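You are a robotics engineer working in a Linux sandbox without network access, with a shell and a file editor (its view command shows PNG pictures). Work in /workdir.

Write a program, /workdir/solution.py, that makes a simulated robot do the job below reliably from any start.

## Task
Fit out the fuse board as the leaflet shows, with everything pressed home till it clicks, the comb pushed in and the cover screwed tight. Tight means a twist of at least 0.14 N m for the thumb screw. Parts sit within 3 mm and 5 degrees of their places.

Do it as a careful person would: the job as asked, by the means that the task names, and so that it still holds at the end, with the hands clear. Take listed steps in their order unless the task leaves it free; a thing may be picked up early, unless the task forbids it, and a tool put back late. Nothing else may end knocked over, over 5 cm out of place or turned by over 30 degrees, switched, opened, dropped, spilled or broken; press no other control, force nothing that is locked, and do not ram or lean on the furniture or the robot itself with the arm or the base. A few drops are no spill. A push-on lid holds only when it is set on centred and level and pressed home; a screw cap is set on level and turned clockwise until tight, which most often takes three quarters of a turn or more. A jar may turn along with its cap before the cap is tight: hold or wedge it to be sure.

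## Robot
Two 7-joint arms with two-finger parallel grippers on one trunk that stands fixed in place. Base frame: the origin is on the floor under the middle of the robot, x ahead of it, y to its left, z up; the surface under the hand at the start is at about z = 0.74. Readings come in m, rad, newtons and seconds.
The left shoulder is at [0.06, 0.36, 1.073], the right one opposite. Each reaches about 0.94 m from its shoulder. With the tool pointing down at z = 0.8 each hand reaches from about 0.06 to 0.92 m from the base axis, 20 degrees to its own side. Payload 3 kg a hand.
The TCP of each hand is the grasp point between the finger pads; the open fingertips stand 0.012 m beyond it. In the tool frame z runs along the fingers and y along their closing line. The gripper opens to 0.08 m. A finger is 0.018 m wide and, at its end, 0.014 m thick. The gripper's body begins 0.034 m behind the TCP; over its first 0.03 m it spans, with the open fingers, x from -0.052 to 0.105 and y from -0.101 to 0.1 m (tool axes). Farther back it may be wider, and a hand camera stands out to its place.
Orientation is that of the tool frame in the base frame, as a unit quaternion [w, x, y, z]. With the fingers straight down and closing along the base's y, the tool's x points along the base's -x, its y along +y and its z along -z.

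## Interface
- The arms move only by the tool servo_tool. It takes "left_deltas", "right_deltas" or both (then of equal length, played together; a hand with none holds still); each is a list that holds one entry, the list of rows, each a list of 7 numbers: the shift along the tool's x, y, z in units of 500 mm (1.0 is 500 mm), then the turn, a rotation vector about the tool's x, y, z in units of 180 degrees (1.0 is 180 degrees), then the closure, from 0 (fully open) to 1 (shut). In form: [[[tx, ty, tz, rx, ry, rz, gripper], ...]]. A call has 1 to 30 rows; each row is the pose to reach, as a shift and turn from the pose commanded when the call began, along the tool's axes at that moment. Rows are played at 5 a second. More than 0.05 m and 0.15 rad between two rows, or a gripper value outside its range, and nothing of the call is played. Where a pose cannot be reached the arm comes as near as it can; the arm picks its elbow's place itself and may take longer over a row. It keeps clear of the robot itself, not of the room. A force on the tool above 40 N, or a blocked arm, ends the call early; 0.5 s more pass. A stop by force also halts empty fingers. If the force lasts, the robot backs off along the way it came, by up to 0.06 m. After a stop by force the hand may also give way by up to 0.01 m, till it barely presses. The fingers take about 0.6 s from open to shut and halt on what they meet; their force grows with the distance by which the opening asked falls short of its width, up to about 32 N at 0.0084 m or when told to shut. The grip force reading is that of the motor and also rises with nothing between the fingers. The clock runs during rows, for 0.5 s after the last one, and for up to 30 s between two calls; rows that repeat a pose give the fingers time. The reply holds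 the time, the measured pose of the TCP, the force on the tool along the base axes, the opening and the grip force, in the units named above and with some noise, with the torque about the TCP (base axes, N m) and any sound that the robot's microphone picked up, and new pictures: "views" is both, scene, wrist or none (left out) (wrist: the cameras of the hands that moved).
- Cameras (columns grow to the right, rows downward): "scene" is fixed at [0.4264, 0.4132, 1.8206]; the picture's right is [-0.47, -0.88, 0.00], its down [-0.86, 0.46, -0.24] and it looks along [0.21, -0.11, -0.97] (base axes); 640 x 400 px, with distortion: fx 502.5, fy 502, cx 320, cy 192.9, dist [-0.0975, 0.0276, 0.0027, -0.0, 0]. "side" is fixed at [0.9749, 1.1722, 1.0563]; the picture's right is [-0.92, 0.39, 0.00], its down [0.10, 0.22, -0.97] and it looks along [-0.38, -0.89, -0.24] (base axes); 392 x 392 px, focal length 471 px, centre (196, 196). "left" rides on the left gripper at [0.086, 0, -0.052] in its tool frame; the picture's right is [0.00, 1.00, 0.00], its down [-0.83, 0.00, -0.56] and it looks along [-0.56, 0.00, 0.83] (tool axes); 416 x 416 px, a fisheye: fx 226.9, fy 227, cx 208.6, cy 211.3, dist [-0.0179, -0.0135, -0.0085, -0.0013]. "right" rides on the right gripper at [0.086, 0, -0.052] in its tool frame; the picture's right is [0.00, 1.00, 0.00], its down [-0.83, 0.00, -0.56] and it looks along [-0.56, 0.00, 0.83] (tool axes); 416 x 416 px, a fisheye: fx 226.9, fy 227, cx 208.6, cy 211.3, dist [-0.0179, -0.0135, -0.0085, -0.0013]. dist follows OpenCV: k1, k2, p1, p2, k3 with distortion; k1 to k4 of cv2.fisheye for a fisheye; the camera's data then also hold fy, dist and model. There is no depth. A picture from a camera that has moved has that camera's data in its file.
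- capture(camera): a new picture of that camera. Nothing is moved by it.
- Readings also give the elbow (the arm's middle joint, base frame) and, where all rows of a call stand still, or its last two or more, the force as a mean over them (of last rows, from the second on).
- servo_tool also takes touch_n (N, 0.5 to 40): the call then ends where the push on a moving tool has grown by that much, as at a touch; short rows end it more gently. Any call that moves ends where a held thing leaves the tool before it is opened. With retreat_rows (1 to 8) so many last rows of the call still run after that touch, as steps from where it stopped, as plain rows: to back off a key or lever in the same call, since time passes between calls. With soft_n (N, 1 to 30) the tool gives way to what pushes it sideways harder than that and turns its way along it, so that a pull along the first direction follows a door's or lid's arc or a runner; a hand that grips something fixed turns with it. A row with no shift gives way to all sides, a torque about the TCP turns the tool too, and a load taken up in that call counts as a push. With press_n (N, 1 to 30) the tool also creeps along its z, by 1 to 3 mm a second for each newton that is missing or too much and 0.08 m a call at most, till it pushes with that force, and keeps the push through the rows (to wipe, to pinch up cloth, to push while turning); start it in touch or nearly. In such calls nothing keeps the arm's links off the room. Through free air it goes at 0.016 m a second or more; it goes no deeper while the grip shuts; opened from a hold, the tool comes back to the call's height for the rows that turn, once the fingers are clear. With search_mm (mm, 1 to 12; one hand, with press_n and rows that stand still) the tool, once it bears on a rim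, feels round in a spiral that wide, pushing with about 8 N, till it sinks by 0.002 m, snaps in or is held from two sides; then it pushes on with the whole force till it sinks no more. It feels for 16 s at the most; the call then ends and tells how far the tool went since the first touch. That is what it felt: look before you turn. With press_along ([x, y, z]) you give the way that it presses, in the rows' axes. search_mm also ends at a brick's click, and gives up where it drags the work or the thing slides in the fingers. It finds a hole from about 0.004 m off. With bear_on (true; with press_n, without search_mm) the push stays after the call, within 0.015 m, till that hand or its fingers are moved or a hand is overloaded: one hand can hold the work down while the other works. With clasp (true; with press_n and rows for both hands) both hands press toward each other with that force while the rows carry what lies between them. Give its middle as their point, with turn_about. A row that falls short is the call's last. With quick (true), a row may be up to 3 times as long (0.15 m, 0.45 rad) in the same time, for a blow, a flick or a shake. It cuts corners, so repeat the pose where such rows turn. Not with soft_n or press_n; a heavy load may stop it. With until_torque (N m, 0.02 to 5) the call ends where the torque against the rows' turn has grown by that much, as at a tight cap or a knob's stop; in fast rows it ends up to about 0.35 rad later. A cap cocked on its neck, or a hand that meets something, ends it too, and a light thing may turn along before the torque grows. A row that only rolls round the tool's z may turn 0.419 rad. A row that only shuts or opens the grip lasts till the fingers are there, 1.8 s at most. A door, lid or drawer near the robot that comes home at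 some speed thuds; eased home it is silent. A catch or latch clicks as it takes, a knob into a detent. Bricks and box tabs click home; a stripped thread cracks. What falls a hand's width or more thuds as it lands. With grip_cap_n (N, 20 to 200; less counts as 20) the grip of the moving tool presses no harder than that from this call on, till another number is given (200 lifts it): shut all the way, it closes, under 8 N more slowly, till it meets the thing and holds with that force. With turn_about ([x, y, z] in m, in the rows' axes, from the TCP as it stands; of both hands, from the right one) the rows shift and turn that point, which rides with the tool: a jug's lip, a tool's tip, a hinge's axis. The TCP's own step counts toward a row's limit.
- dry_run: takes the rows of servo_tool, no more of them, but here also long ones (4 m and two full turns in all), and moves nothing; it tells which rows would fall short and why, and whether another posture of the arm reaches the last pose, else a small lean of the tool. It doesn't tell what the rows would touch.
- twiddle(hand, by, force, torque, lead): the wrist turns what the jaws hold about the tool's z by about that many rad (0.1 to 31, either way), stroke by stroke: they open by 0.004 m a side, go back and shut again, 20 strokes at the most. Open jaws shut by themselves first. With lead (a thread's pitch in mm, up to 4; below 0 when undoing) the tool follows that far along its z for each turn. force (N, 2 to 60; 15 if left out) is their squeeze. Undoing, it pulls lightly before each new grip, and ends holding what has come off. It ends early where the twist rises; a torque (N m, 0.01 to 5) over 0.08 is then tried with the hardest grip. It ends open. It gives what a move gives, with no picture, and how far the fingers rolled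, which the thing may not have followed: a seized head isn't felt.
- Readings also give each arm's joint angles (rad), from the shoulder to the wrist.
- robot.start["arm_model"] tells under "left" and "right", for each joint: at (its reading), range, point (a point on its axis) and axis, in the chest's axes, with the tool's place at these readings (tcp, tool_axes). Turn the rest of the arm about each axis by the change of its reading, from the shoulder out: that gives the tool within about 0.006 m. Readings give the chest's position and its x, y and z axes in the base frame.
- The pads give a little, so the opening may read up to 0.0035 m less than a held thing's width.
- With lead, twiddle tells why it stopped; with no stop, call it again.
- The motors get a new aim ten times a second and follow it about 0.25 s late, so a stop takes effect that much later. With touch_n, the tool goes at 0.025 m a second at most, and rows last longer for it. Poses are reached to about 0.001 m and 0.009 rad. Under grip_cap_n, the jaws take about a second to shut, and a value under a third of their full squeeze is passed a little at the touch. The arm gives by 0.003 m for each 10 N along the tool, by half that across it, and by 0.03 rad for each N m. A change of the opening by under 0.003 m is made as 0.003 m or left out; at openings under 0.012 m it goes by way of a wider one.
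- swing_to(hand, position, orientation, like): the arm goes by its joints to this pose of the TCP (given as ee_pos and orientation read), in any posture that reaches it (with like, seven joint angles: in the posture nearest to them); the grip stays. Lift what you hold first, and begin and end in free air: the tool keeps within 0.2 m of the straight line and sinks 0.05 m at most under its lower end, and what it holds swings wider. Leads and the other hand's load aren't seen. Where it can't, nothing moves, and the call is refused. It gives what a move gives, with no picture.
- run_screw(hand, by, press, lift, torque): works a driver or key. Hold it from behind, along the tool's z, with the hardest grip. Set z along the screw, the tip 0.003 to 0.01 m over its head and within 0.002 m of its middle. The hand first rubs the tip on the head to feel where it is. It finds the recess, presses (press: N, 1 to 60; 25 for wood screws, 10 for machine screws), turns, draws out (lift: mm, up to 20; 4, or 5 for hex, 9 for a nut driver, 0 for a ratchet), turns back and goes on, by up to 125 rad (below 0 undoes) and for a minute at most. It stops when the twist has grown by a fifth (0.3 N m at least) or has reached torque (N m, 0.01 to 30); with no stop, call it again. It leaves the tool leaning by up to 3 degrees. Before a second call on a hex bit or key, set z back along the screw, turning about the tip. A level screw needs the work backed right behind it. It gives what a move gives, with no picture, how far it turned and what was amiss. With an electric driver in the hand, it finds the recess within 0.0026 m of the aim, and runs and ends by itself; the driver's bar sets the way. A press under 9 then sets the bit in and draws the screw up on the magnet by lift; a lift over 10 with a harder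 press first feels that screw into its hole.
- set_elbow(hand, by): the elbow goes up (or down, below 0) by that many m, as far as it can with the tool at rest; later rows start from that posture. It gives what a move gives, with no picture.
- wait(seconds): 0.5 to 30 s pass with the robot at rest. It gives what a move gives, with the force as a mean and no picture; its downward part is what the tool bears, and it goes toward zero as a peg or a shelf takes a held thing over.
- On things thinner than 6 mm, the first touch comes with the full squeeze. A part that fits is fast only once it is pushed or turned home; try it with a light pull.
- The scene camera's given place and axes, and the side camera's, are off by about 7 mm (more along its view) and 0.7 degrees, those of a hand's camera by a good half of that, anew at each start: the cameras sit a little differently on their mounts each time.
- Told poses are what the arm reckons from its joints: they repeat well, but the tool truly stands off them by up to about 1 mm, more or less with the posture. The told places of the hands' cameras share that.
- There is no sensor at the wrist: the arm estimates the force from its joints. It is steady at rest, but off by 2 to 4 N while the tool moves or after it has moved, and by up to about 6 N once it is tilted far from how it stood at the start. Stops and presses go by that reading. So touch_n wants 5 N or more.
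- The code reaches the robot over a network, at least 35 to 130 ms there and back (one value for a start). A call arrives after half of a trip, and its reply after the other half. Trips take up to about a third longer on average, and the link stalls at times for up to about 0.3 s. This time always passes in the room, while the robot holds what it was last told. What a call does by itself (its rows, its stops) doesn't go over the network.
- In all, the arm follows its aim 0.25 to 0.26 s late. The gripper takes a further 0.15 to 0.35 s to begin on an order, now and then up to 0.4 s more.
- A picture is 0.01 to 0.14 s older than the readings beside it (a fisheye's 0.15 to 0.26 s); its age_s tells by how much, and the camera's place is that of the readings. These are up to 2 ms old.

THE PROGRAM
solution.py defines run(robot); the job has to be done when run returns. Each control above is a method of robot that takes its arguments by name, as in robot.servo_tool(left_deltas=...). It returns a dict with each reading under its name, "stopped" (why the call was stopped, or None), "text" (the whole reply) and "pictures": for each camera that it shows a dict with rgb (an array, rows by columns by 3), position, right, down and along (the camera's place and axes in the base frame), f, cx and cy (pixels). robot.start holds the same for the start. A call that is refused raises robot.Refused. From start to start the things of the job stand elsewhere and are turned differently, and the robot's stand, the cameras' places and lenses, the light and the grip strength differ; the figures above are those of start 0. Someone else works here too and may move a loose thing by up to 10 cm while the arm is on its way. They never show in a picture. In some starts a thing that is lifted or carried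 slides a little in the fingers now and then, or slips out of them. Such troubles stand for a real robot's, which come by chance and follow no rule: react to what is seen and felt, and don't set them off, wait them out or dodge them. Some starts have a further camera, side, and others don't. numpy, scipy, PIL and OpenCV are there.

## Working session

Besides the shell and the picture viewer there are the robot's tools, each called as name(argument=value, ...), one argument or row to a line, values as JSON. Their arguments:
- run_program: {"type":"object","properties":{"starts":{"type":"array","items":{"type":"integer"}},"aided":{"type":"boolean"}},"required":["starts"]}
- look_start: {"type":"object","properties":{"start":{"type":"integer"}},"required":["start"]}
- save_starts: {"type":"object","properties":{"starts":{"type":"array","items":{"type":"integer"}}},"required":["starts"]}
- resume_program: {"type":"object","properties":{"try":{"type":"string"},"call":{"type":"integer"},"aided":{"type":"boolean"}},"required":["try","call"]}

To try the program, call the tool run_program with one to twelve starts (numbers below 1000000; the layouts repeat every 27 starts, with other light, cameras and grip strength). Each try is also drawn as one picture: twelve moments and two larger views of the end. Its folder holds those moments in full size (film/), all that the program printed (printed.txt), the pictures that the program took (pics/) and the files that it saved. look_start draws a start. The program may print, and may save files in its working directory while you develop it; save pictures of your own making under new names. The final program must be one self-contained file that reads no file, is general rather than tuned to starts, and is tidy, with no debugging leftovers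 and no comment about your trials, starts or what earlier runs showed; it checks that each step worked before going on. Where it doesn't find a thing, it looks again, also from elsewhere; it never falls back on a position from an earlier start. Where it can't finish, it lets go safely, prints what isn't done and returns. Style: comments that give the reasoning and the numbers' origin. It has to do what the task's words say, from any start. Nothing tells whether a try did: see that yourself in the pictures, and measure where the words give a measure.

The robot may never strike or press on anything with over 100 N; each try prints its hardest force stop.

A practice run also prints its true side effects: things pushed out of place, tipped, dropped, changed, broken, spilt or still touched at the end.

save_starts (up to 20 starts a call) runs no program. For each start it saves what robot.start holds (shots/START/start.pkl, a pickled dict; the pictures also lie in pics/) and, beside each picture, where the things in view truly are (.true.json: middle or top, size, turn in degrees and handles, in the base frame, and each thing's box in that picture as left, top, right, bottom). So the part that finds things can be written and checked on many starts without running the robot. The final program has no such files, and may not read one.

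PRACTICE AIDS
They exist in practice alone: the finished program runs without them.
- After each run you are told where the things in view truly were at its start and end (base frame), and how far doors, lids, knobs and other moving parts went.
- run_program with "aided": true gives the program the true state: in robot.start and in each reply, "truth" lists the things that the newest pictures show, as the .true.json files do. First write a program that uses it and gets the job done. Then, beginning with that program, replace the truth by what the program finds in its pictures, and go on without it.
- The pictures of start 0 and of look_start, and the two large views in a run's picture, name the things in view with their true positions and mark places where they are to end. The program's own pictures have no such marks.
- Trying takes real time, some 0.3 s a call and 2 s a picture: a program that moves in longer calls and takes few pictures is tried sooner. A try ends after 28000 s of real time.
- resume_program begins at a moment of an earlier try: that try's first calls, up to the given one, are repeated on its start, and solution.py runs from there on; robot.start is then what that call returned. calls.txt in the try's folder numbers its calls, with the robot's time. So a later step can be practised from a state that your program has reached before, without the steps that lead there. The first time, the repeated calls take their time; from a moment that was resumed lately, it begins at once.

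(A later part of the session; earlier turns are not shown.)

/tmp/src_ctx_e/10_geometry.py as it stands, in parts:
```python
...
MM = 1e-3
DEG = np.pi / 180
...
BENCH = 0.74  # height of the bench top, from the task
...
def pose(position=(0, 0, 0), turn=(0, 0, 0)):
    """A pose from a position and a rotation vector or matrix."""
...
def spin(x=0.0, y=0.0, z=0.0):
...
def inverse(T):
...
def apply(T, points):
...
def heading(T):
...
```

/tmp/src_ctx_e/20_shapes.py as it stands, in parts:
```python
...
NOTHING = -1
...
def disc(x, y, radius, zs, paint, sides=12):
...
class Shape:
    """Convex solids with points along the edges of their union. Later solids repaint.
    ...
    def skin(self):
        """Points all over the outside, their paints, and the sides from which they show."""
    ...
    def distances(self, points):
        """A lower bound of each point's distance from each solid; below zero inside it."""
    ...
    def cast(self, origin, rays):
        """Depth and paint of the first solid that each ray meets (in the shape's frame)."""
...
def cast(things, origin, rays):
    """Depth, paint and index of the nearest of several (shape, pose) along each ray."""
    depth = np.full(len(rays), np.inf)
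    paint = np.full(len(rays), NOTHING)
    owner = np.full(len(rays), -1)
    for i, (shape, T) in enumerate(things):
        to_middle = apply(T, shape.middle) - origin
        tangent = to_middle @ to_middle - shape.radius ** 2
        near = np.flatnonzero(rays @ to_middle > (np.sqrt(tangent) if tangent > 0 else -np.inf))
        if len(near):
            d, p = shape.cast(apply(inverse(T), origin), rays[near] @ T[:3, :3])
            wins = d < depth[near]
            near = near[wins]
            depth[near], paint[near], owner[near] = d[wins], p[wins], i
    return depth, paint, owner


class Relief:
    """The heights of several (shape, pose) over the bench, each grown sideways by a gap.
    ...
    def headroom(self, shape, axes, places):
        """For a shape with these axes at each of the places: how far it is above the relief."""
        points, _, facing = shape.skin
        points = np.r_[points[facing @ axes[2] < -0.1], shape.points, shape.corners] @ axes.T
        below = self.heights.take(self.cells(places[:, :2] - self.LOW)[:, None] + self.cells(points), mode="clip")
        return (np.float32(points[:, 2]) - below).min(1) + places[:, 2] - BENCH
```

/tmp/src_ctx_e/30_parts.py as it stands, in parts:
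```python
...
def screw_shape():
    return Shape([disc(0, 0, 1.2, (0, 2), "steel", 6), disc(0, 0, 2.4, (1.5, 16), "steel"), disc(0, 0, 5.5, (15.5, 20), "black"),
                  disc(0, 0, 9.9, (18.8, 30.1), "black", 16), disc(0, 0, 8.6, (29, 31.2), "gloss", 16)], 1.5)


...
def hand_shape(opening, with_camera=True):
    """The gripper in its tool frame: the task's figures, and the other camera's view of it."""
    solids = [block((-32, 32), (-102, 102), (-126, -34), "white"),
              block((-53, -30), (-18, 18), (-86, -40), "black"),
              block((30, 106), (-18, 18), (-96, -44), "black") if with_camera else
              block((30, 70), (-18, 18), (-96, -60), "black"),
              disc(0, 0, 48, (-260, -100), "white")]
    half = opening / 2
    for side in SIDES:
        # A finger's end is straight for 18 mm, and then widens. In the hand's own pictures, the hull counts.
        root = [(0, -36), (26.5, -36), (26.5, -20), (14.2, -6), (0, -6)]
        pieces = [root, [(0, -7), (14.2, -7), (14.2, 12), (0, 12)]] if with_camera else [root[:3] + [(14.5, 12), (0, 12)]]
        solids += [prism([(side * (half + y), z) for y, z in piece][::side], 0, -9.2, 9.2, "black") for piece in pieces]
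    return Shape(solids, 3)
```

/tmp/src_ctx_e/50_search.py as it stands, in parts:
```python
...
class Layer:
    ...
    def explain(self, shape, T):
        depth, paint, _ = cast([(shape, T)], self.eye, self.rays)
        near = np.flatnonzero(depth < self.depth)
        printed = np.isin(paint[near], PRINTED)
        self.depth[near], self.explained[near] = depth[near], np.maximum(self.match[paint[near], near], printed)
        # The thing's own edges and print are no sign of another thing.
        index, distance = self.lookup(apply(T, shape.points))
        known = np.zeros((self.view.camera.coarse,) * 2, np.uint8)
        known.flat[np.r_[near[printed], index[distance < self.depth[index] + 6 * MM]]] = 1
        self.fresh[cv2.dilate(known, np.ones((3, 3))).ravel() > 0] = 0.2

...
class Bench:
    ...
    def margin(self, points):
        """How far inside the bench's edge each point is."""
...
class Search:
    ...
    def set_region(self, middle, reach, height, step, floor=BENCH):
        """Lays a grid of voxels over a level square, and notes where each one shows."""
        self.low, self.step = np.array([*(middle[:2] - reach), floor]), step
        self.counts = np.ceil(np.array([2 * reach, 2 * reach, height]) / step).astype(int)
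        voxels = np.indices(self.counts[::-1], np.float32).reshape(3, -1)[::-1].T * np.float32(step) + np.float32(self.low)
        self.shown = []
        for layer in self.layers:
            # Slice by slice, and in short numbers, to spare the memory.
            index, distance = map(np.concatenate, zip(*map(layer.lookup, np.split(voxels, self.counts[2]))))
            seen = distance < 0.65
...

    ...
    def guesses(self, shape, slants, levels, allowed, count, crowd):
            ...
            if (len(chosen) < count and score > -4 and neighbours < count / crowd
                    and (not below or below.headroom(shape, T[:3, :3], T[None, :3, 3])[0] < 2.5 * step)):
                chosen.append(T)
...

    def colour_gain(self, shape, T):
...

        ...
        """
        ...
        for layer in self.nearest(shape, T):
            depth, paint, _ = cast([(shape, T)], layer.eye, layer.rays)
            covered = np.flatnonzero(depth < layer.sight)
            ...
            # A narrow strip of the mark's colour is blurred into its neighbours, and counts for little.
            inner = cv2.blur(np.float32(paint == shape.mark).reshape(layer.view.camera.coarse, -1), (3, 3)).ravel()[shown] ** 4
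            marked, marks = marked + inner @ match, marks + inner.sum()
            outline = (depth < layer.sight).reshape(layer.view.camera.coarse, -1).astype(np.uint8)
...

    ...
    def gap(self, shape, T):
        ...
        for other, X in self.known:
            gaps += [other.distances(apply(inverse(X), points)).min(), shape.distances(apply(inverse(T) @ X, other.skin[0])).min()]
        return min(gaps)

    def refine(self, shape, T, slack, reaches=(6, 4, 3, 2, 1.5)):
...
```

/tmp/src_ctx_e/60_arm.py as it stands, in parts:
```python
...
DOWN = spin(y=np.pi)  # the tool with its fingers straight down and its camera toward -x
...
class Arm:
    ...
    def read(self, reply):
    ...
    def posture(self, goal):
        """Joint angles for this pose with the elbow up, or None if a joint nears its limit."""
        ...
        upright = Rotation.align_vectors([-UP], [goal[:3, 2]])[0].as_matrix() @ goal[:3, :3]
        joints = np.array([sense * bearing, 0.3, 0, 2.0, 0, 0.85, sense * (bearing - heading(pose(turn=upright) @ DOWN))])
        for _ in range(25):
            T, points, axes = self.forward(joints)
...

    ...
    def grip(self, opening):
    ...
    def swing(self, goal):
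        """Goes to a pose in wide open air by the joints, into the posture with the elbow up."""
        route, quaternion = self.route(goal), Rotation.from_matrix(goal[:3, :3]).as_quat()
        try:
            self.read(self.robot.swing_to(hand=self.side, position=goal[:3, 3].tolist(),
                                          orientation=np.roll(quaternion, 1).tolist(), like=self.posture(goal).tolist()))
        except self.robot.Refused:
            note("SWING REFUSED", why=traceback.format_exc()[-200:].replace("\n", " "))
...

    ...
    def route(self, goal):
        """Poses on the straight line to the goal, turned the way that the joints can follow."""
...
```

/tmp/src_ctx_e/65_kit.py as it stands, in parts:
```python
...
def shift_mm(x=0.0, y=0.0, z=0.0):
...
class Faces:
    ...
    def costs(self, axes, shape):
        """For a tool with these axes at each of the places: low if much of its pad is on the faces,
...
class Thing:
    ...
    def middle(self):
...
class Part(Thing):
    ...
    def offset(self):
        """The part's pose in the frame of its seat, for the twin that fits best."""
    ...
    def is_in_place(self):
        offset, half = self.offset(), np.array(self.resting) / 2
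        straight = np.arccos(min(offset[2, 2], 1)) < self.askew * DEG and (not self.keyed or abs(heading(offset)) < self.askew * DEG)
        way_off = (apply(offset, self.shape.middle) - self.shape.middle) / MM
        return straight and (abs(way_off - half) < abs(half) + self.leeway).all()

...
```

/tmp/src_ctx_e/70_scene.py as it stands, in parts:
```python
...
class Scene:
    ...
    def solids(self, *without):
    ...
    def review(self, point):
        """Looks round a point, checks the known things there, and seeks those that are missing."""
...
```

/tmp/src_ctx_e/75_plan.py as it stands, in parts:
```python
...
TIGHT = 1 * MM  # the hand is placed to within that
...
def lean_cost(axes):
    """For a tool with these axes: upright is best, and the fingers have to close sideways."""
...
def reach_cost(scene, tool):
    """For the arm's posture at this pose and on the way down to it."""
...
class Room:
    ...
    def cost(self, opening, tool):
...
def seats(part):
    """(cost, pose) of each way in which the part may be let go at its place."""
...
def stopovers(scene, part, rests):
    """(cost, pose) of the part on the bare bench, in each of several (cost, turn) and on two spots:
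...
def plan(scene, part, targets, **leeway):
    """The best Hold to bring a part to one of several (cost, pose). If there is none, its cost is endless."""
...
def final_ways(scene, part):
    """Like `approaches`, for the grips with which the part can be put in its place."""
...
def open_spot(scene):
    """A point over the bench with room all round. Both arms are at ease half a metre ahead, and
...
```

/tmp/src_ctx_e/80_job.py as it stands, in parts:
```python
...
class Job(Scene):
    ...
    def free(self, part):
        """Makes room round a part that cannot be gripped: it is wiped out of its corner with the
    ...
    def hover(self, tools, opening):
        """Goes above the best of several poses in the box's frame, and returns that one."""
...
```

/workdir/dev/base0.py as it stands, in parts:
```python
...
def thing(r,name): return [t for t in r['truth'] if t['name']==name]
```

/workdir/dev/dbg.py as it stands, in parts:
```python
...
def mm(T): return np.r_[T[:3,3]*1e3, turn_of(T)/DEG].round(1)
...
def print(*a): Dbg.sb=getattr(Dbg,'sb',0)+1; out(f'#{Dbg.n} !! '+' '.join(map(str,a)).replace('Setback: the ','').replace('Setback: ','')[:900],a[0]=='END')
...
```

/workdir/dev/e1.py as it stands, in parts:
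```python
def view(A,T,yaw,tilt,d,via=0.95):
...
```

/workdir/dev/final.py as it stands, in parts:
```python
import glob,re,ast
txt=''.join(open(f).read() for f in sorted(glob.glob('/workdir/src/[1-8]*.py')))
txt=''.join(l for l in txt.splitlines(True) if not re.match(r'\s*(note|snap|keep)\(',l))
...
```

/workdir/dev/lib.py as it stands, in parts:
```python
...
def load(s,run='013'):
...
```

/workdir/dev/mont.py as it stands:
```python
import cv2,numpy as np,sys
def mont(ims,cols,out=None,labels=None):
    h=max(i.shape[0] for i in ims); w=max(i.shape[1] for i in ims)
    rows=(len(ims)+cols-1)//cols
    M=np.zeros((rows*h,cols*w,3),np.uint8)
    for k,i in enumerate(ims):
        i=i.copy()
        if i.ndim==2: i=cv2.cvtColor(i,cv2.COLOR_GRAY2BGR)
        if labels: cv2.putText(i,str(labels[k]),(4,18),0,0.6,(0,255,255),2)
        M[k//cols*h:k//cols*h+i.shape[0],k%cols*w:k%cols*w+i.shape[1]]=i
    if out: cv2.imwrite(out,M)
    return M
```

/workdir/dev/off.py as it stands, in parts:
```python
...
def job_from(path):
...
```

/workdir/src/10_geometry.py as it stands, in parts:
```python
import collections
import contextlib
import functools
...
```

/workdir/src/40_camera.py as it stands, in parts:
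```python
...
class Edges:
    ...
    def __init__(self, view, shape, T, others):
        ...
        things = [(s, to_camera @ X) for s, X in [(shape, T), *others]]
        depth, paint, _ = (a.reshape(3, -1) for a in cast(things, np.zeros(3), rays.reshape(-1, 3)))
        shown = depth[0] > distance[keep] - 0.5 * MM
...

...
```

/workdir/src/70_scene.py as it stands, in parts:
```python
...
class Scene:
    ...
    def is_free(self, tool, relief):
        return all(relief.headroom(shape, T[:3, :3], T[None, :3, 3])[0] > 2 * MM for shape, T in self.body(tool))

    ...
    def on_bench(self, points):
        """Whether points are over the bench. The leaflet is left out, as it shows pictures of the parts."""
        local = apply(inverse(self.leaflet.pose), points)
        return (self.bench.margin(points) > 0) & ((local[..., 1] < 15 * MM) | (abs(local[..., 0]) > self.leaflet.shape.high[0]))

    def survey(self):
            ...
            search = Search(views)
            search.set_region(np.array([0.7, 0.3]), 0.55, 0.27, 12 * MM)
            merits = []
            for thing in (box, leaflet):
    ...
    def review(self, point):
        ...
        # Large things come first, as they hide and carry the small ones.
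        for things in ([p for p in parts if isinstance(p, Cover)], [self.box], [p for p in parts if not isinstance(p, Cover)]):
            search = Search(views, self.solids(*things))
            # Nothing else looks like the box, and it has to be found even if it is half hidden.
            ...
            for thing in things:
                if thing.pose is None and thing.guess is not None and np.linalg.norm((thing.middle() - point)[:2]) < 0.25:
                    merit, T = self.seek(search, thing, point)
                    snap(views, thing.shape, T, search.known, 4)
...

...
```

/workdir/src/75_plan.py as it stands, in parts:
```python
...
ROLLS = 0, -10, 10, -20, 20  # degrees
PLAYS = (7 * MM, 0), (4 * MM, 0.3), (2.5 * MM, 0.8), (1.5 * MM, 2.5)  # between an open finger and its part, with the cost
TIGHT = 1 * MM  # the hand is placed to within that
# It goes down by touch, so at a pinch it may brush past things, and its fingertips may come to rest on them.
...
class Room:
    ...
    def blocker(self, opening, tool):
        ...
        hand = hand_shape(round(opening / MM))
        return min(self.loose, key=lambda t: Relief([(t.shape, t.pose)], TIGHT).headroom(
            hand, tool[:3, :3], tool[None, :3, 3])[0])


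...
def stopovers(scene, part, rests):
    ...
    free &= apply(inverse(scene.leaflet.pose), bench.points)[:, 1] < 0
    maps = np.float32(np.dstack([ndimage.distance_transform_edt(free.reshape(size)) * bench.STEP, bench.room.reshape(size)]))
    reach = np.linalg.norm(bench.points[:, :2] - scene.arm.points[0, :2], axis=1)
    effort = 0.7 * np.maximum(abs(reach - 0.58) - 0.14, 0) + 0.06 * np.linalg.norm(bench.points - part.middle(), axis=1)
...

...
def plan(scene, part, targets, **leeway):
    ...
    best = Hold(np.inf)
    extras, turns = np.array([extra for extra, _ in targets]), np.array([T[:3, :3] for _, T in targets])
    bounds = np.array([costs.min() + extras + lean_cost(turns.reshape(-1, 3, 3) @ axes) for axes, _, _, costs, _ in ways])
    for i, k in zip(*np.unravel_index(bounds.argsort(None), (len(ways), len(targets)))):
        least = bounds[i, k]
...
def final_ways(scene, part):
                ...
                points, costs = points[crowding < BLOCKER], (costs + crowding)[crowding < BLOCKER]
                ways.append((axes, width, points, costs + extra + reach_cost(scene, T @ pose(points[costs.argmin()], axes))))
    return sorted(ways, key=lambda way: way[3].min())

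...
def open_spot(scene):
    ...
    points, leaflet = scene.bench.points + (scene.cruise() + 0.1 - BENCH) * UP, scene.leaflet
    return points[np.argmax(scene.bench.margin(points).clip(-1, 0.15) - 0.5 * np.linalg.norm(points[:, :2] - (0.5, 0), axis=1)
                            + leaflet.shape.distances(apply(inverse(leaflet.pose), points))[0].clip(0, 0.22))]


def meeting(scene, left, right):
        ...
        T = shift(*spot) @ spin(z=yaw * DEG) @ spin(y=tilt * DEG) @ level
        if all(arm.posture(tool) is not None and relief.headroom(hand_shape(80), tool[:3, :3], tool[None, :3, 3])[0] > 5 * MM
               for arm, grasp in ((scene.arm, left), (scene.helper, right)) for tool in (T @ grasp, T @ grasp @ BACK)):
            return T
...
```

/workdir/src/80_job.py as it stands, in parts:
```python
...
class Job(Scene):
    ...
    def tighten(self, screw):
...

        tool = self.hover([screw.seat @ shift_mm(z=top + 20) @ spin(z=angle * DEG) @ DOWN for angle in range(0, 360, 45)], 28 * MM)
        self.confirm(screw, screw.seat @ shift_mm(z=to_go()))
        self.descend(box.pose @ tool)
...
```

```bash
cd /workdir && cat /tmp/ed.py && cat > /tmp/t1.py <<'E'
exec(open('/tmp/ed.py').read())
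def S(f,a,b):
    p='/workdir/src/'+f; t=open(p).read(); assert t.count(a)==1,(f,a[:50],t.count(a)); open(p,'w').write(t.replace(a,b))
S('10_geometry.py','import collections\n','''"""Fits out a fuse board as its leaflet shows: bars, plates, breakers, comb, cover, plugs and screws.

The left hand does the work and its camera the looking; the right hand only holds a part while the
left one changes its grip. Every thing is modelled as a few painted solids. Its pose is found by
comparing that model's colours and edges with pictures from several sides, and grips are chosen by
comparing a model of the hand with a height map of the things.

No sequence of moves is fixed. `Job.step` picks the next action from what is known at the moment,
and each action checks its own result by sight, touch or sound. When a check fails, a `Setback` is
raised: what is in doubt is forgotten and looked for again, be it dropped, slid or moved by someone.

The file runs from the general to the particular: poses, shapes, the kit, the camera, the search,
the arms, the parts, the scene, the choice of grips, and the job.
"""

import collections
''')
S('20_shapes.py','''    """Depth, paint and index of the nearest of several (shape, pose) along each ray."""
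    depth = np.full(len(rays), np.inf)
    paint = np.full(len(rays), NOTHING)
    owner = np.full(len(rays), -1)
    for i, (shape, T) in enumerate(things):''','''    """Depth and paint of the nearest of several (shape, pose) along each ray."""
    depth = np.full(len(rays), np.inf)
    paint = np.full(len(rays), NOTHING)
    for shape, T in things:''')
S('20_shapes.py','''            near = near[wins]
            depth[near], paint[near], owner[near] = d[wins], p[wins], i
    return depth, paint, owner''','''            depth[near[wins]], paint[near[wins]] = d[wins], p[wins]
    return depth, paint''')
S('40_camera.py','depth, paint, _ = (a.reshape','depth, paint = (a.reshape')
S('50_search.py','depth, paint, _ = cast([(shape, T)], self.eye','depth, paint = cast([(shape, T)], self.eye')
S('50_search.py','depth, paint, _ = cast([(shape, T)], layer.eye','depth, paint = cast([(shape, T)], layer.eye')
S('30_parts.py','''    return Shape([disc(0, 0, 1.2, (0, 2), "steel", 6), disc(0, 0, 2.4, (1.5, 16), "steel"), disc(0, 0, 5.5, (15.5, 20), "black"),
                  disc(0, 0, 9.9, (18.8, 30.1), "black", 16), disc(0, 0, 8.6, (29, 31.2), "gloss", 16)], 1.5)''',
'''    shank = [disc(0, 0, 1.2, (0, 2), "steel", 6), disc(0, 0, 2.4, (1.5, 16), "steel")]
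    knob = [disc(0, 0, 5.5, (15.5, 20), "black"), disc(0, 0, 9.9, (18.8, 30.1), "black", 16),
            disc(0, 0, 8.6, (29, 31.2), "gloss", 16)]
    return Shape(shank + knob, 1.5)''')
S('30_parts.py','''        pieces = [root, [(0, -7), (14.2, -7), (14.2, 12), (0, 12)]] if with_camera else [root[:3] + [(14.5, 12), (0, 12)]]
''','''        end = [(0, -7), (14.2, -7), (14.2, 12), (0, 12)]
        pieces = [root, end] if with_camera else [root[:3] + [(14.5, 12), (0, 12)]]
''')
S('50_search.py','''        voxels = np.indices(self.counts[::-1], np.float32).reshape(3, -1)[::-1].T * np.float32(step) + np.float32(self.low)
''','''        cells = np.indices(self.counts[::-1], np.float32).reshape(3, -1)[::-1].T
        voxels = cells * np.float32(step) + np.float32(self.low)
''')
S('50_search.py','''            inner = cv2.blur(np.float32(paint == shape.mark).reshape(layer.view.camera.coarse, -1), (3, 3)).ravel()[shown] ** 4
''','''            patch = np.float32(paint == shape.mark).reshape(layer.view.camera.coarse, -1)
            inner = cv2.blur(patch, (3, 3)).ravel()[shown] ** 4
''')
S('50_search.py','''            gaps += [other.distances(apply(inverse(X), points)).min(), shape.distances(apply(inverse(T) @ X, other.skin[0])).min()]
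''','''            gaps += [other.distances(apply(inverse(X), points)).min(),
                     shape.distances(apply(inverse(T) @ X, other.skin[0])).min()]
''')
S('60_arm.py','''        joints = np.array([sense * bearing, 0.3, 0, 2.0, 0, 0.85, sense * (bearing - heading(pose(turn=upright) @ DOWN))])
''','''        roll = bearing - heading(pose(turn=upright) @ DOWN)
        joints = np.array([sense * bearing, 0.3, 0, 2.0, 0, 0.85, sense * roll])
        # Damped least squares. The third joint, which swings the elbow aside, moves reluctantly.
''')
S('60_arm.py','''        route, quaternion = self.route(goal), Rotation.from_matrix(goal[:3, :3]).as_quat()
        try:
            self.read(self.robot.swing_to(hand=self.side, position=goal[:3, 3].tolist(),
                                          orientation=np.roll(quaternion, 1).tolist(), like=self.posture(goal).tolist()))
''','''        route, quaternion = self.route(goal), np.roll(Rotation.from_matrix(goal[:3, :3]).as_quat(), 1)
        try:
            self.read(self.robot.swing_to(hand=self.side, position=goal[:3, 3].tolist(),
                                          orientation=quaternion.tolist(), like=self.posture(goal).tolist()))
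''')
S('65_kit.py','''        straight = np.arccos(min(offset[2, 2], 1)) < self.askew * DEG and (not self.keyed or abs(heading(offset)) < self.askew * DEG)
        way_off = (apply(offset, self.shape.middle) - self.shape.middle) / MM
        return straight and (abs(way_off - half) < abs(half) + self.leeway).all()''',
'''        angle = max(np.arccos(min(offset[2, 2], 1)), abs(heading(offset)) if self.keyed else 0)
        way_off = (apply(offset, self.shape.middle) - self.shape.middle) / MM
        return angle < self.askew * DEG and (abs(way_off - half) < abs(half) + self.leeway).all()''')
S('70_scene.py','''        """Whether points are over the bench. The leaflet is left out, as it shows pictures of the parts."""
        local = apply(inverse(self.leaflet.pose), points)
        return (self.bench.margin(points) > 0) & ((local[..., 1] < 15 * MM) | (abs(local[..., 0]) > self.leaflet.shape.high[0]))
''','''        """Whether points are over the bench, and near enough for a thing there to have an end within reach.
        The leaflet is left out, as it shows pictures of the parts."""
        local = apply(inverse(self.leaflet.pose), points)
        in_leaflet = (local[..., 1] > 15 * MM) & (abs(local[..., 0]) < self.leaflet.shape.high[0])
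        near = np.linalg.norm((points - self.arm.points[0])[..., :2], axis=-1) < 1.05
        return (self.bench.margin(points) > 0) & near & ~in_leaflet
''')
S('70_scene.py','''        for things in ([p for p in parts if isinstance(p, Cover)], [self.box], [p for p in parts if not isinstance(p, Cover)]):
''','''        cover = [p for p in parts if isinstance(p, Cover)]
        for things in (cover, [self.box], [p for p in parts if p not in cover]):
''')
S('70_scene.py','''                if thing.pose is None and thing.guess is not None and np.linalg.norm((thing.middle() - point)[:2]) < 0.25:
''','''                lost = thing.pose is None and thing.guess is not None
                if lost and np.linalg.norm((thing.middle() - point)[:2]) < 0.25:
''')
S('70_scene.py','''            search.set_region(np.array([0.7, 0.3]), 0.55, 0.27, 12 * MM)
''','''            # The square ahead of the shoulder that the arm can reach, up to the leaflet's top.
            search.set_region(self.arm.points[0] + (0.64, -0.06, 0), 0.55, 0.27, 12 * MM)
''')
S('75_plan.py','''PLAYS = (7 * MM, 0), (4 * MM, 0.3), (2.5 * MM, 0.8), (1.5 * MM, 2.5)  # between an open finger and its part, with the cost
''','''PLAYS = (7 * MM, 0), (4 * MM, 0.3), (2.5 * MM, 0.8), (1.5 * MM, 2.5)  # between an open finger and its part; cost
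''')
S('75_plan.py','''    maps = np.float32(np.dstack([ndimage.distance_transform_edt(free.reshape(size)) * bench.STEP, bench.room.reshape(size)]))
''','''    clearance = ndimage.distance_transform_edt(free.reshape(size)) * bench.STEP
    maps = np.float32(np.dstack([clearance, bench.room.reshape(size)]))
''')
S('75_plan.py','''    extras, turns = np.array([extra for extra, _ in targets]), np.array([T[:3, :3] for _, T in targets])
    bounds = np.array([costs.min() + extras + lean_cost(turns.reshape(-1, 3, 3) @ axes) for axes, _, _, costs, _ in ways])
''','''    # Pairs of a direction and a target are tried in the order of the least that they can cost.
    extras, turns = np.array([extra for extra, _ in targets]), np.reshape([T[:3, :3] for _, T in targets], (-1, 3, 3))
    bounds = np.array([costs.min() + extras + lean_cost(turns @ axes) for axes, _, _, costs, _ in ways])
''')
S('75_plan.py','''                ways.append((axes, width, points, costs + extra + reach_cost(scene, T @ pose(points[costs.argmin()], axes))))
''','''                costs += extra + reach_cost(scene, T @ pose(points[costs.argmin()], axes))
                ways.append((axes, width, points, costs))
''')
S('75_plan.py','''    return points[np.argmax(scene.bench.margin(points).clip(-1, 0.15) - 0.5 * np.linalg.norm(points[:, :2] - (0.5, 0), axis=1)
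                            + leaflet.shape.distances(apply(inverse(leaflet.pose), points))[0].clip(0, 0.22))]
''','''    clear = leaflet.shape.distances(apply(inverse(leaflet.pose), points))[0].clip(0, 0.22)
    effort = 0.5 * np.linalg.norm(points[:, :2] - (0.5, 0), axis=1)
    return points[np.argmax(scene.bench.margin(points).clip(-1, 0.15) + clear - effort)]
''')
S('75_plan.py','''        if all(arm.posture(tool) is not None and relief.headroom(hand_shape(80), tool[:3, :3], tool[None, :3, 3])[0] > 5 * MM
''','''        if all(arm.posture(tool) is not None and relief.room_at(hand_shape(80), tool) > 5 * MM
''')
S('20_shapes.py','''        return (np.float32(points[:, 2]) - below).min(1) + places[:, 2] - BENCH
''','''        return (np.float32(points[:, 2]) - below).min(1) + places[:, 2] - BENCH

    def room_at(self, shape, T):
        """The headroom of a shape at one pose."""
        return self.headroom(shape, T[:3, :3], T[None, :3, 3])[0]
''')
S('50_search.py','below.headroom(shape, T[:3, :3], T[None, :3, 3])[0]','below.room_at(shape, T)')
S('70_scene.py','relief.headroom(shape, T[:3, :3], T[None, :3, 3])[0]','relief.room_at(shape, T)')
S('75_plan.py','''Relief([(t.shape, t.pose)], TIGHT).headroom(
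            hand, tool[:3, :3], tool[None, :3, 3])[0])''','Relief([(t.shape, t.pose)], TIGHT).room_at(hand, tool))')
S('80_job.py','''        tool = self.hover([screw.seat @ shift_mm(z=top + 20) @ spin(z=angle * DEG) @ DOWN for angle in range(0, 360, 45)], 28 * MM)
''','''        over = screw.seat @ shift_mm(z=top + 20)
        tool = self.hover([over @ spin(z=angle * DEG) @ DOWN for angle in range(0, 360, 45)], 28 * MM)
''')
E
python /tmp/t1.py; grep -n "cast(" src/*.py dev/dbg.py dev/off.py | cut -c1-160; python dev/final.py; python dev/lint.py; cat dev/dbg.py | head -80; python -c "
import pickle;s=pickle.load(open('/workdir/shots/0/start.pkl','rb'));print(s['arm_model']['left']['point'][0], s['chest position'])"
```

```text
def sub(p,a,b,n=1):
    s=open(p).read(); assert s.count(a)>=1,(p,a); open(p,'w').write(s.replace(a,b) if n==0 else s.replace(a,b,n))
def between(p,a,b,new):
    s=open(p).read(); i=s.index(a); j=len(s) if b is None else s.index(b,i); open(p,'w').write(s[:i]+new+s[j:])
src/20_shapes.py:139:            depth, paint = self.cast(eye, rays)
src/20_shapes.py:158:    def cast(self, origin, rays):
src/20_shapes.py:173:def cast(things, origin, rays):
src/20_shapes.py:182:            d, p = shape.cast(apply(inverse(T), origin), rays[near] @ T[:3, :3])
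src/40_camera.py:86:            depth = cast(body, np.zeros(3), camera.grid_rays)[0]
src/40_camera.py:126:        depth, paint = (a.reshape(3, -1) for a in cast(things, np.zeros(3), rays.reshape(-1, 3)))
src/50_search.py:50:        depth, paint = cast([(shape, T)], self.eye, self.rays)
src/50_search.py:235:            depth, paint = cast([(shape, T)], layer.eye, layer.rays)
2669 lines; longest 120
unused def run 2664
undefined set()

# ---- development only
import pickle, time, traceback, base64, zlib, builtins
np.set_printoptions(precision=1, suppress=True, linewidth=220)
class Dbg: robot=None; truth=[]; n=0; k=0; clock=0; log=None; t0=time.time(); snaps=True; part=''
def mm(T): return np.r_[T[:3,3]*1e3, turn_of(T)/DEG].round(1)
def out(line,show=False):
    if Dbg.log is None: Dbg.log=open('log.txt','w')
    Dbg.log.write(line+'\n'); Dbg.log.flush()
    if show: builtins.print(line)
def print(*a): Dbg.sb=getattr(Dbg,'sb',0)+1; out(f'#{Dbg.n} !! '+' '.join(map(str,a)).replace('Setback: the ','').replace('Setback: ','')[:900],a[0]=='END')
def note(*a,show=False,save=None,**k):
    out(f'#{Dbg.n} '+' '.join(map(str,a))+' '+' '.join(f'{n}={round(float(v),2) if isinstance(v,(float,np.floating)) else v}' for n,v in k.items()),show)
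    if save: save_state(save,str(sum(p.home for p in save.parts)))
def snap(views,shape,T,others=(),count=1,k=2):
    for view in views[-count:]:
        im=cv2.resize(view.rgb[...,::-1].astype(np.uint8),None,fx=k,fy=k,interpolation=cv2.INTER_CUBIC)
        e=Edges(view,shape,T,others)
        if len(e.points):
            o,w,_=e.measure(T,2)
            for p,oo,ww in zip(view.camera.pixels(apply(inverse(view.pose)@T,e.points)),o,w):
                cv2.circle(im,tuple(int(x) for x in ((p+.5)*k-.5)*8),5,(0,255,0) if ww>.2 and abs(oo)<1 else (255,0,255),-1,cv2.LINE_AA,3)
        Dbg.k+=1; cv2.imwrite(f'fit_{Dbg.n:04d}_{Dbg.k:03d}.jpg',im[::-1,::-1],[cv2.IMWRITE_JPEG_QUALITY,85])
def keep(job,views,point):
    st=state_of(job); st['views']=[dict(rgb=v.rgb.astype(np.uint8),told=v.told,tool=v.body[0][1],opening=job.arm.opening) for v in views]; st['point']=point; st['truth']=Dbg.truth
    pickle.dump(st,open(f'review_{Dbg.n:04d}.pkl','wb'))
class Spy:
    def __init__(s,robot): s.r=robot; s.start=robot.start; s.Refused=robot.Refused; Dbg.truth=robot.start.get('truth',[])
    def __getattr__(s,name):
        f=getattr(s.r,name)
        def call(**k):
            r=f(**k); Dbg.n+=1
            if r.get('pictures') and 'truth' in r: Dbg.truth=r['truth']
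            if 'clock' in r:
                Dbg.clock=r['clock']
                side='right' if 'right_deltas' in k or k.get('hand')=='right' else 'left'
                extra=[l[:150] for l in r['text'].split('\n') if l and not l.startswith(('left_','right_','chest','left j','right j','clock','stops so far'))]
                extra=[l.replace('the force on the tool changed by as much as was asked','TOUCH')[:(36 if 'changed by' in l else 110)].replace('stopped in row','row').replace('(left hand)','') for l in extra]
                out(f"   {Dbg.n} {name[:5]} {side[0]} t{r['clock']:.0f} {' '.join(f'{a}={b}' for a,b in k.items() if 'deltas' not in a and a not in ('press_along','hand','soft_n'))} p{np.array(r[side+'_ee_pos'])*1e3} f{np.array(r.get(side+'_mean force',r[side+'_force']))} o{r[side+'_opening']*1e3:.1f} j{np.array(r[side+'_joint angles'])[[2,4,6]]} {extra or ''}")
            return r
        return call
def state_of(job):
    return dict(start={k:v for k,v in job.robot.start.items() if k in ('arm_model','chest position','chest axes')},pic={k:v for k,v in job.robot.start['pictures']['left'].items() if k in ('f','fy','cx','cy','dist')},n=Dbg.n,err=job.camera.error,gain=job.camera.gain,bench=None if job.bench is None else dict(job.bench.__dict__),
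      things=[(t.pose,t.guess,getattr(t,'home',None)) for t in (job.box,job.leaflet,job.rack,*job.parts)],closure=job.arm.closure,held=job.parts.index(job.held) if job.held else None,in_hand=job.in_hand,lent=job.parts.index(job.lent) if job.lent else None,in_helper=job.in_helper)
def save_state(job,name):
    pickle.dump(state_of(job),open(f'state_{name}.pkl','wb')); note('STATE',name,real=time.time()-Dbg.t0)
def load_state(job,st):
    Dbg.n=st['n']; job.camera.error=st['err']; job.camera.gain=st['gain']; job.arm.closure=st['closure']
    job.bench=Bench.__new__(Bench); job.bench.__dict__.update(st['bench'])
    for t,(T,l,h) in zip((job.box,job.leaflet,job.rack,*job.parts),st['things']):
        t.pose,t.guess=T,(l if np.ndim(l)!=1 else shift(*(l-t.shape.middle)))
        if h: t.join_box()
    if st['held'] is not None: job.held,job.in_hand=job.parts[st['held']],st['in_hand']
def make_job(robot):
    spy=Spy(robot); st=pickle.loads(zlib.decompress(base64.b64decode(STATE))) if STATE else None
    if st: spy.start={**robot.start,**st['start'],'pictures':{'left':{**st['pic'],'rgb':np.zeros((416,416,3))}}}
    job=Job(spy)
    if st: load_state(job,st)
    return job
def run(robot):
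    job=make_job(robot)
    try:
        setup(job); job.work(); job.stand_clear()
    except KeyboardInterrupt: print('END','cut OK',f'real {time.time()-Dbg.t0:.0f} setbacks',getattr(Dbg,'sb',0)); return
    except Exception: print(traceback.format_exc()[-900:].replace('\n',' | '))
    left=[p.name for p in job.parts if not p.home]
    print('END', left[:1], f'real {time.time()-Dbg.t0:.0f} setbacks',getattr(Dbg,'sb',0))
[0.06, 0.36, 0.0] [0.0, 0.0, 1.0728]
```

```bash
cd /workdir && cat dev/m1.py && python dev/mk.py dev/m1.py && cat > /tmp/a2.py <<'E'
exec(open('/workdir/dev/off.py').read())
job,V,st=job_from('runs/041_start13/review_0454.pkl')
job.look_round=lambda p:V; job.review(st['point']); print([(p.name,mm(p.pose)) for p in job.parts if p.pose is not None])
p=job.parts[17]; print(plan(job,p,seats(p))[:1]); print(open_spot(job)); 
job,V,st=job_from('runs/041_start13/state_1.pkl'); p=job.parts[1]; print(len(final_ways(job,p)), p.is_in_place(), plan(job,p,seats(p)+stopovers(job,p,p.rests))[:1])
E
OMP_NUM_THREADS=1 python /tmp/a2.py
```

```text
def setup(job): pass
[('thumb screw 2', array([495.3, 314. , 771.8, 164.4, -72.8,  -0.1])), ('thumb screw 3', array([820.6, 656. , 746. ,   0. ,   0. , 111.3])), ('thumb screw 4', array([855. , 680.1, 746. ,   0. ,   0. , 111.9]))]
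(inf,)
[0.5 0.  0.9]
108 False (np.float64(6.000023926996361),)
```

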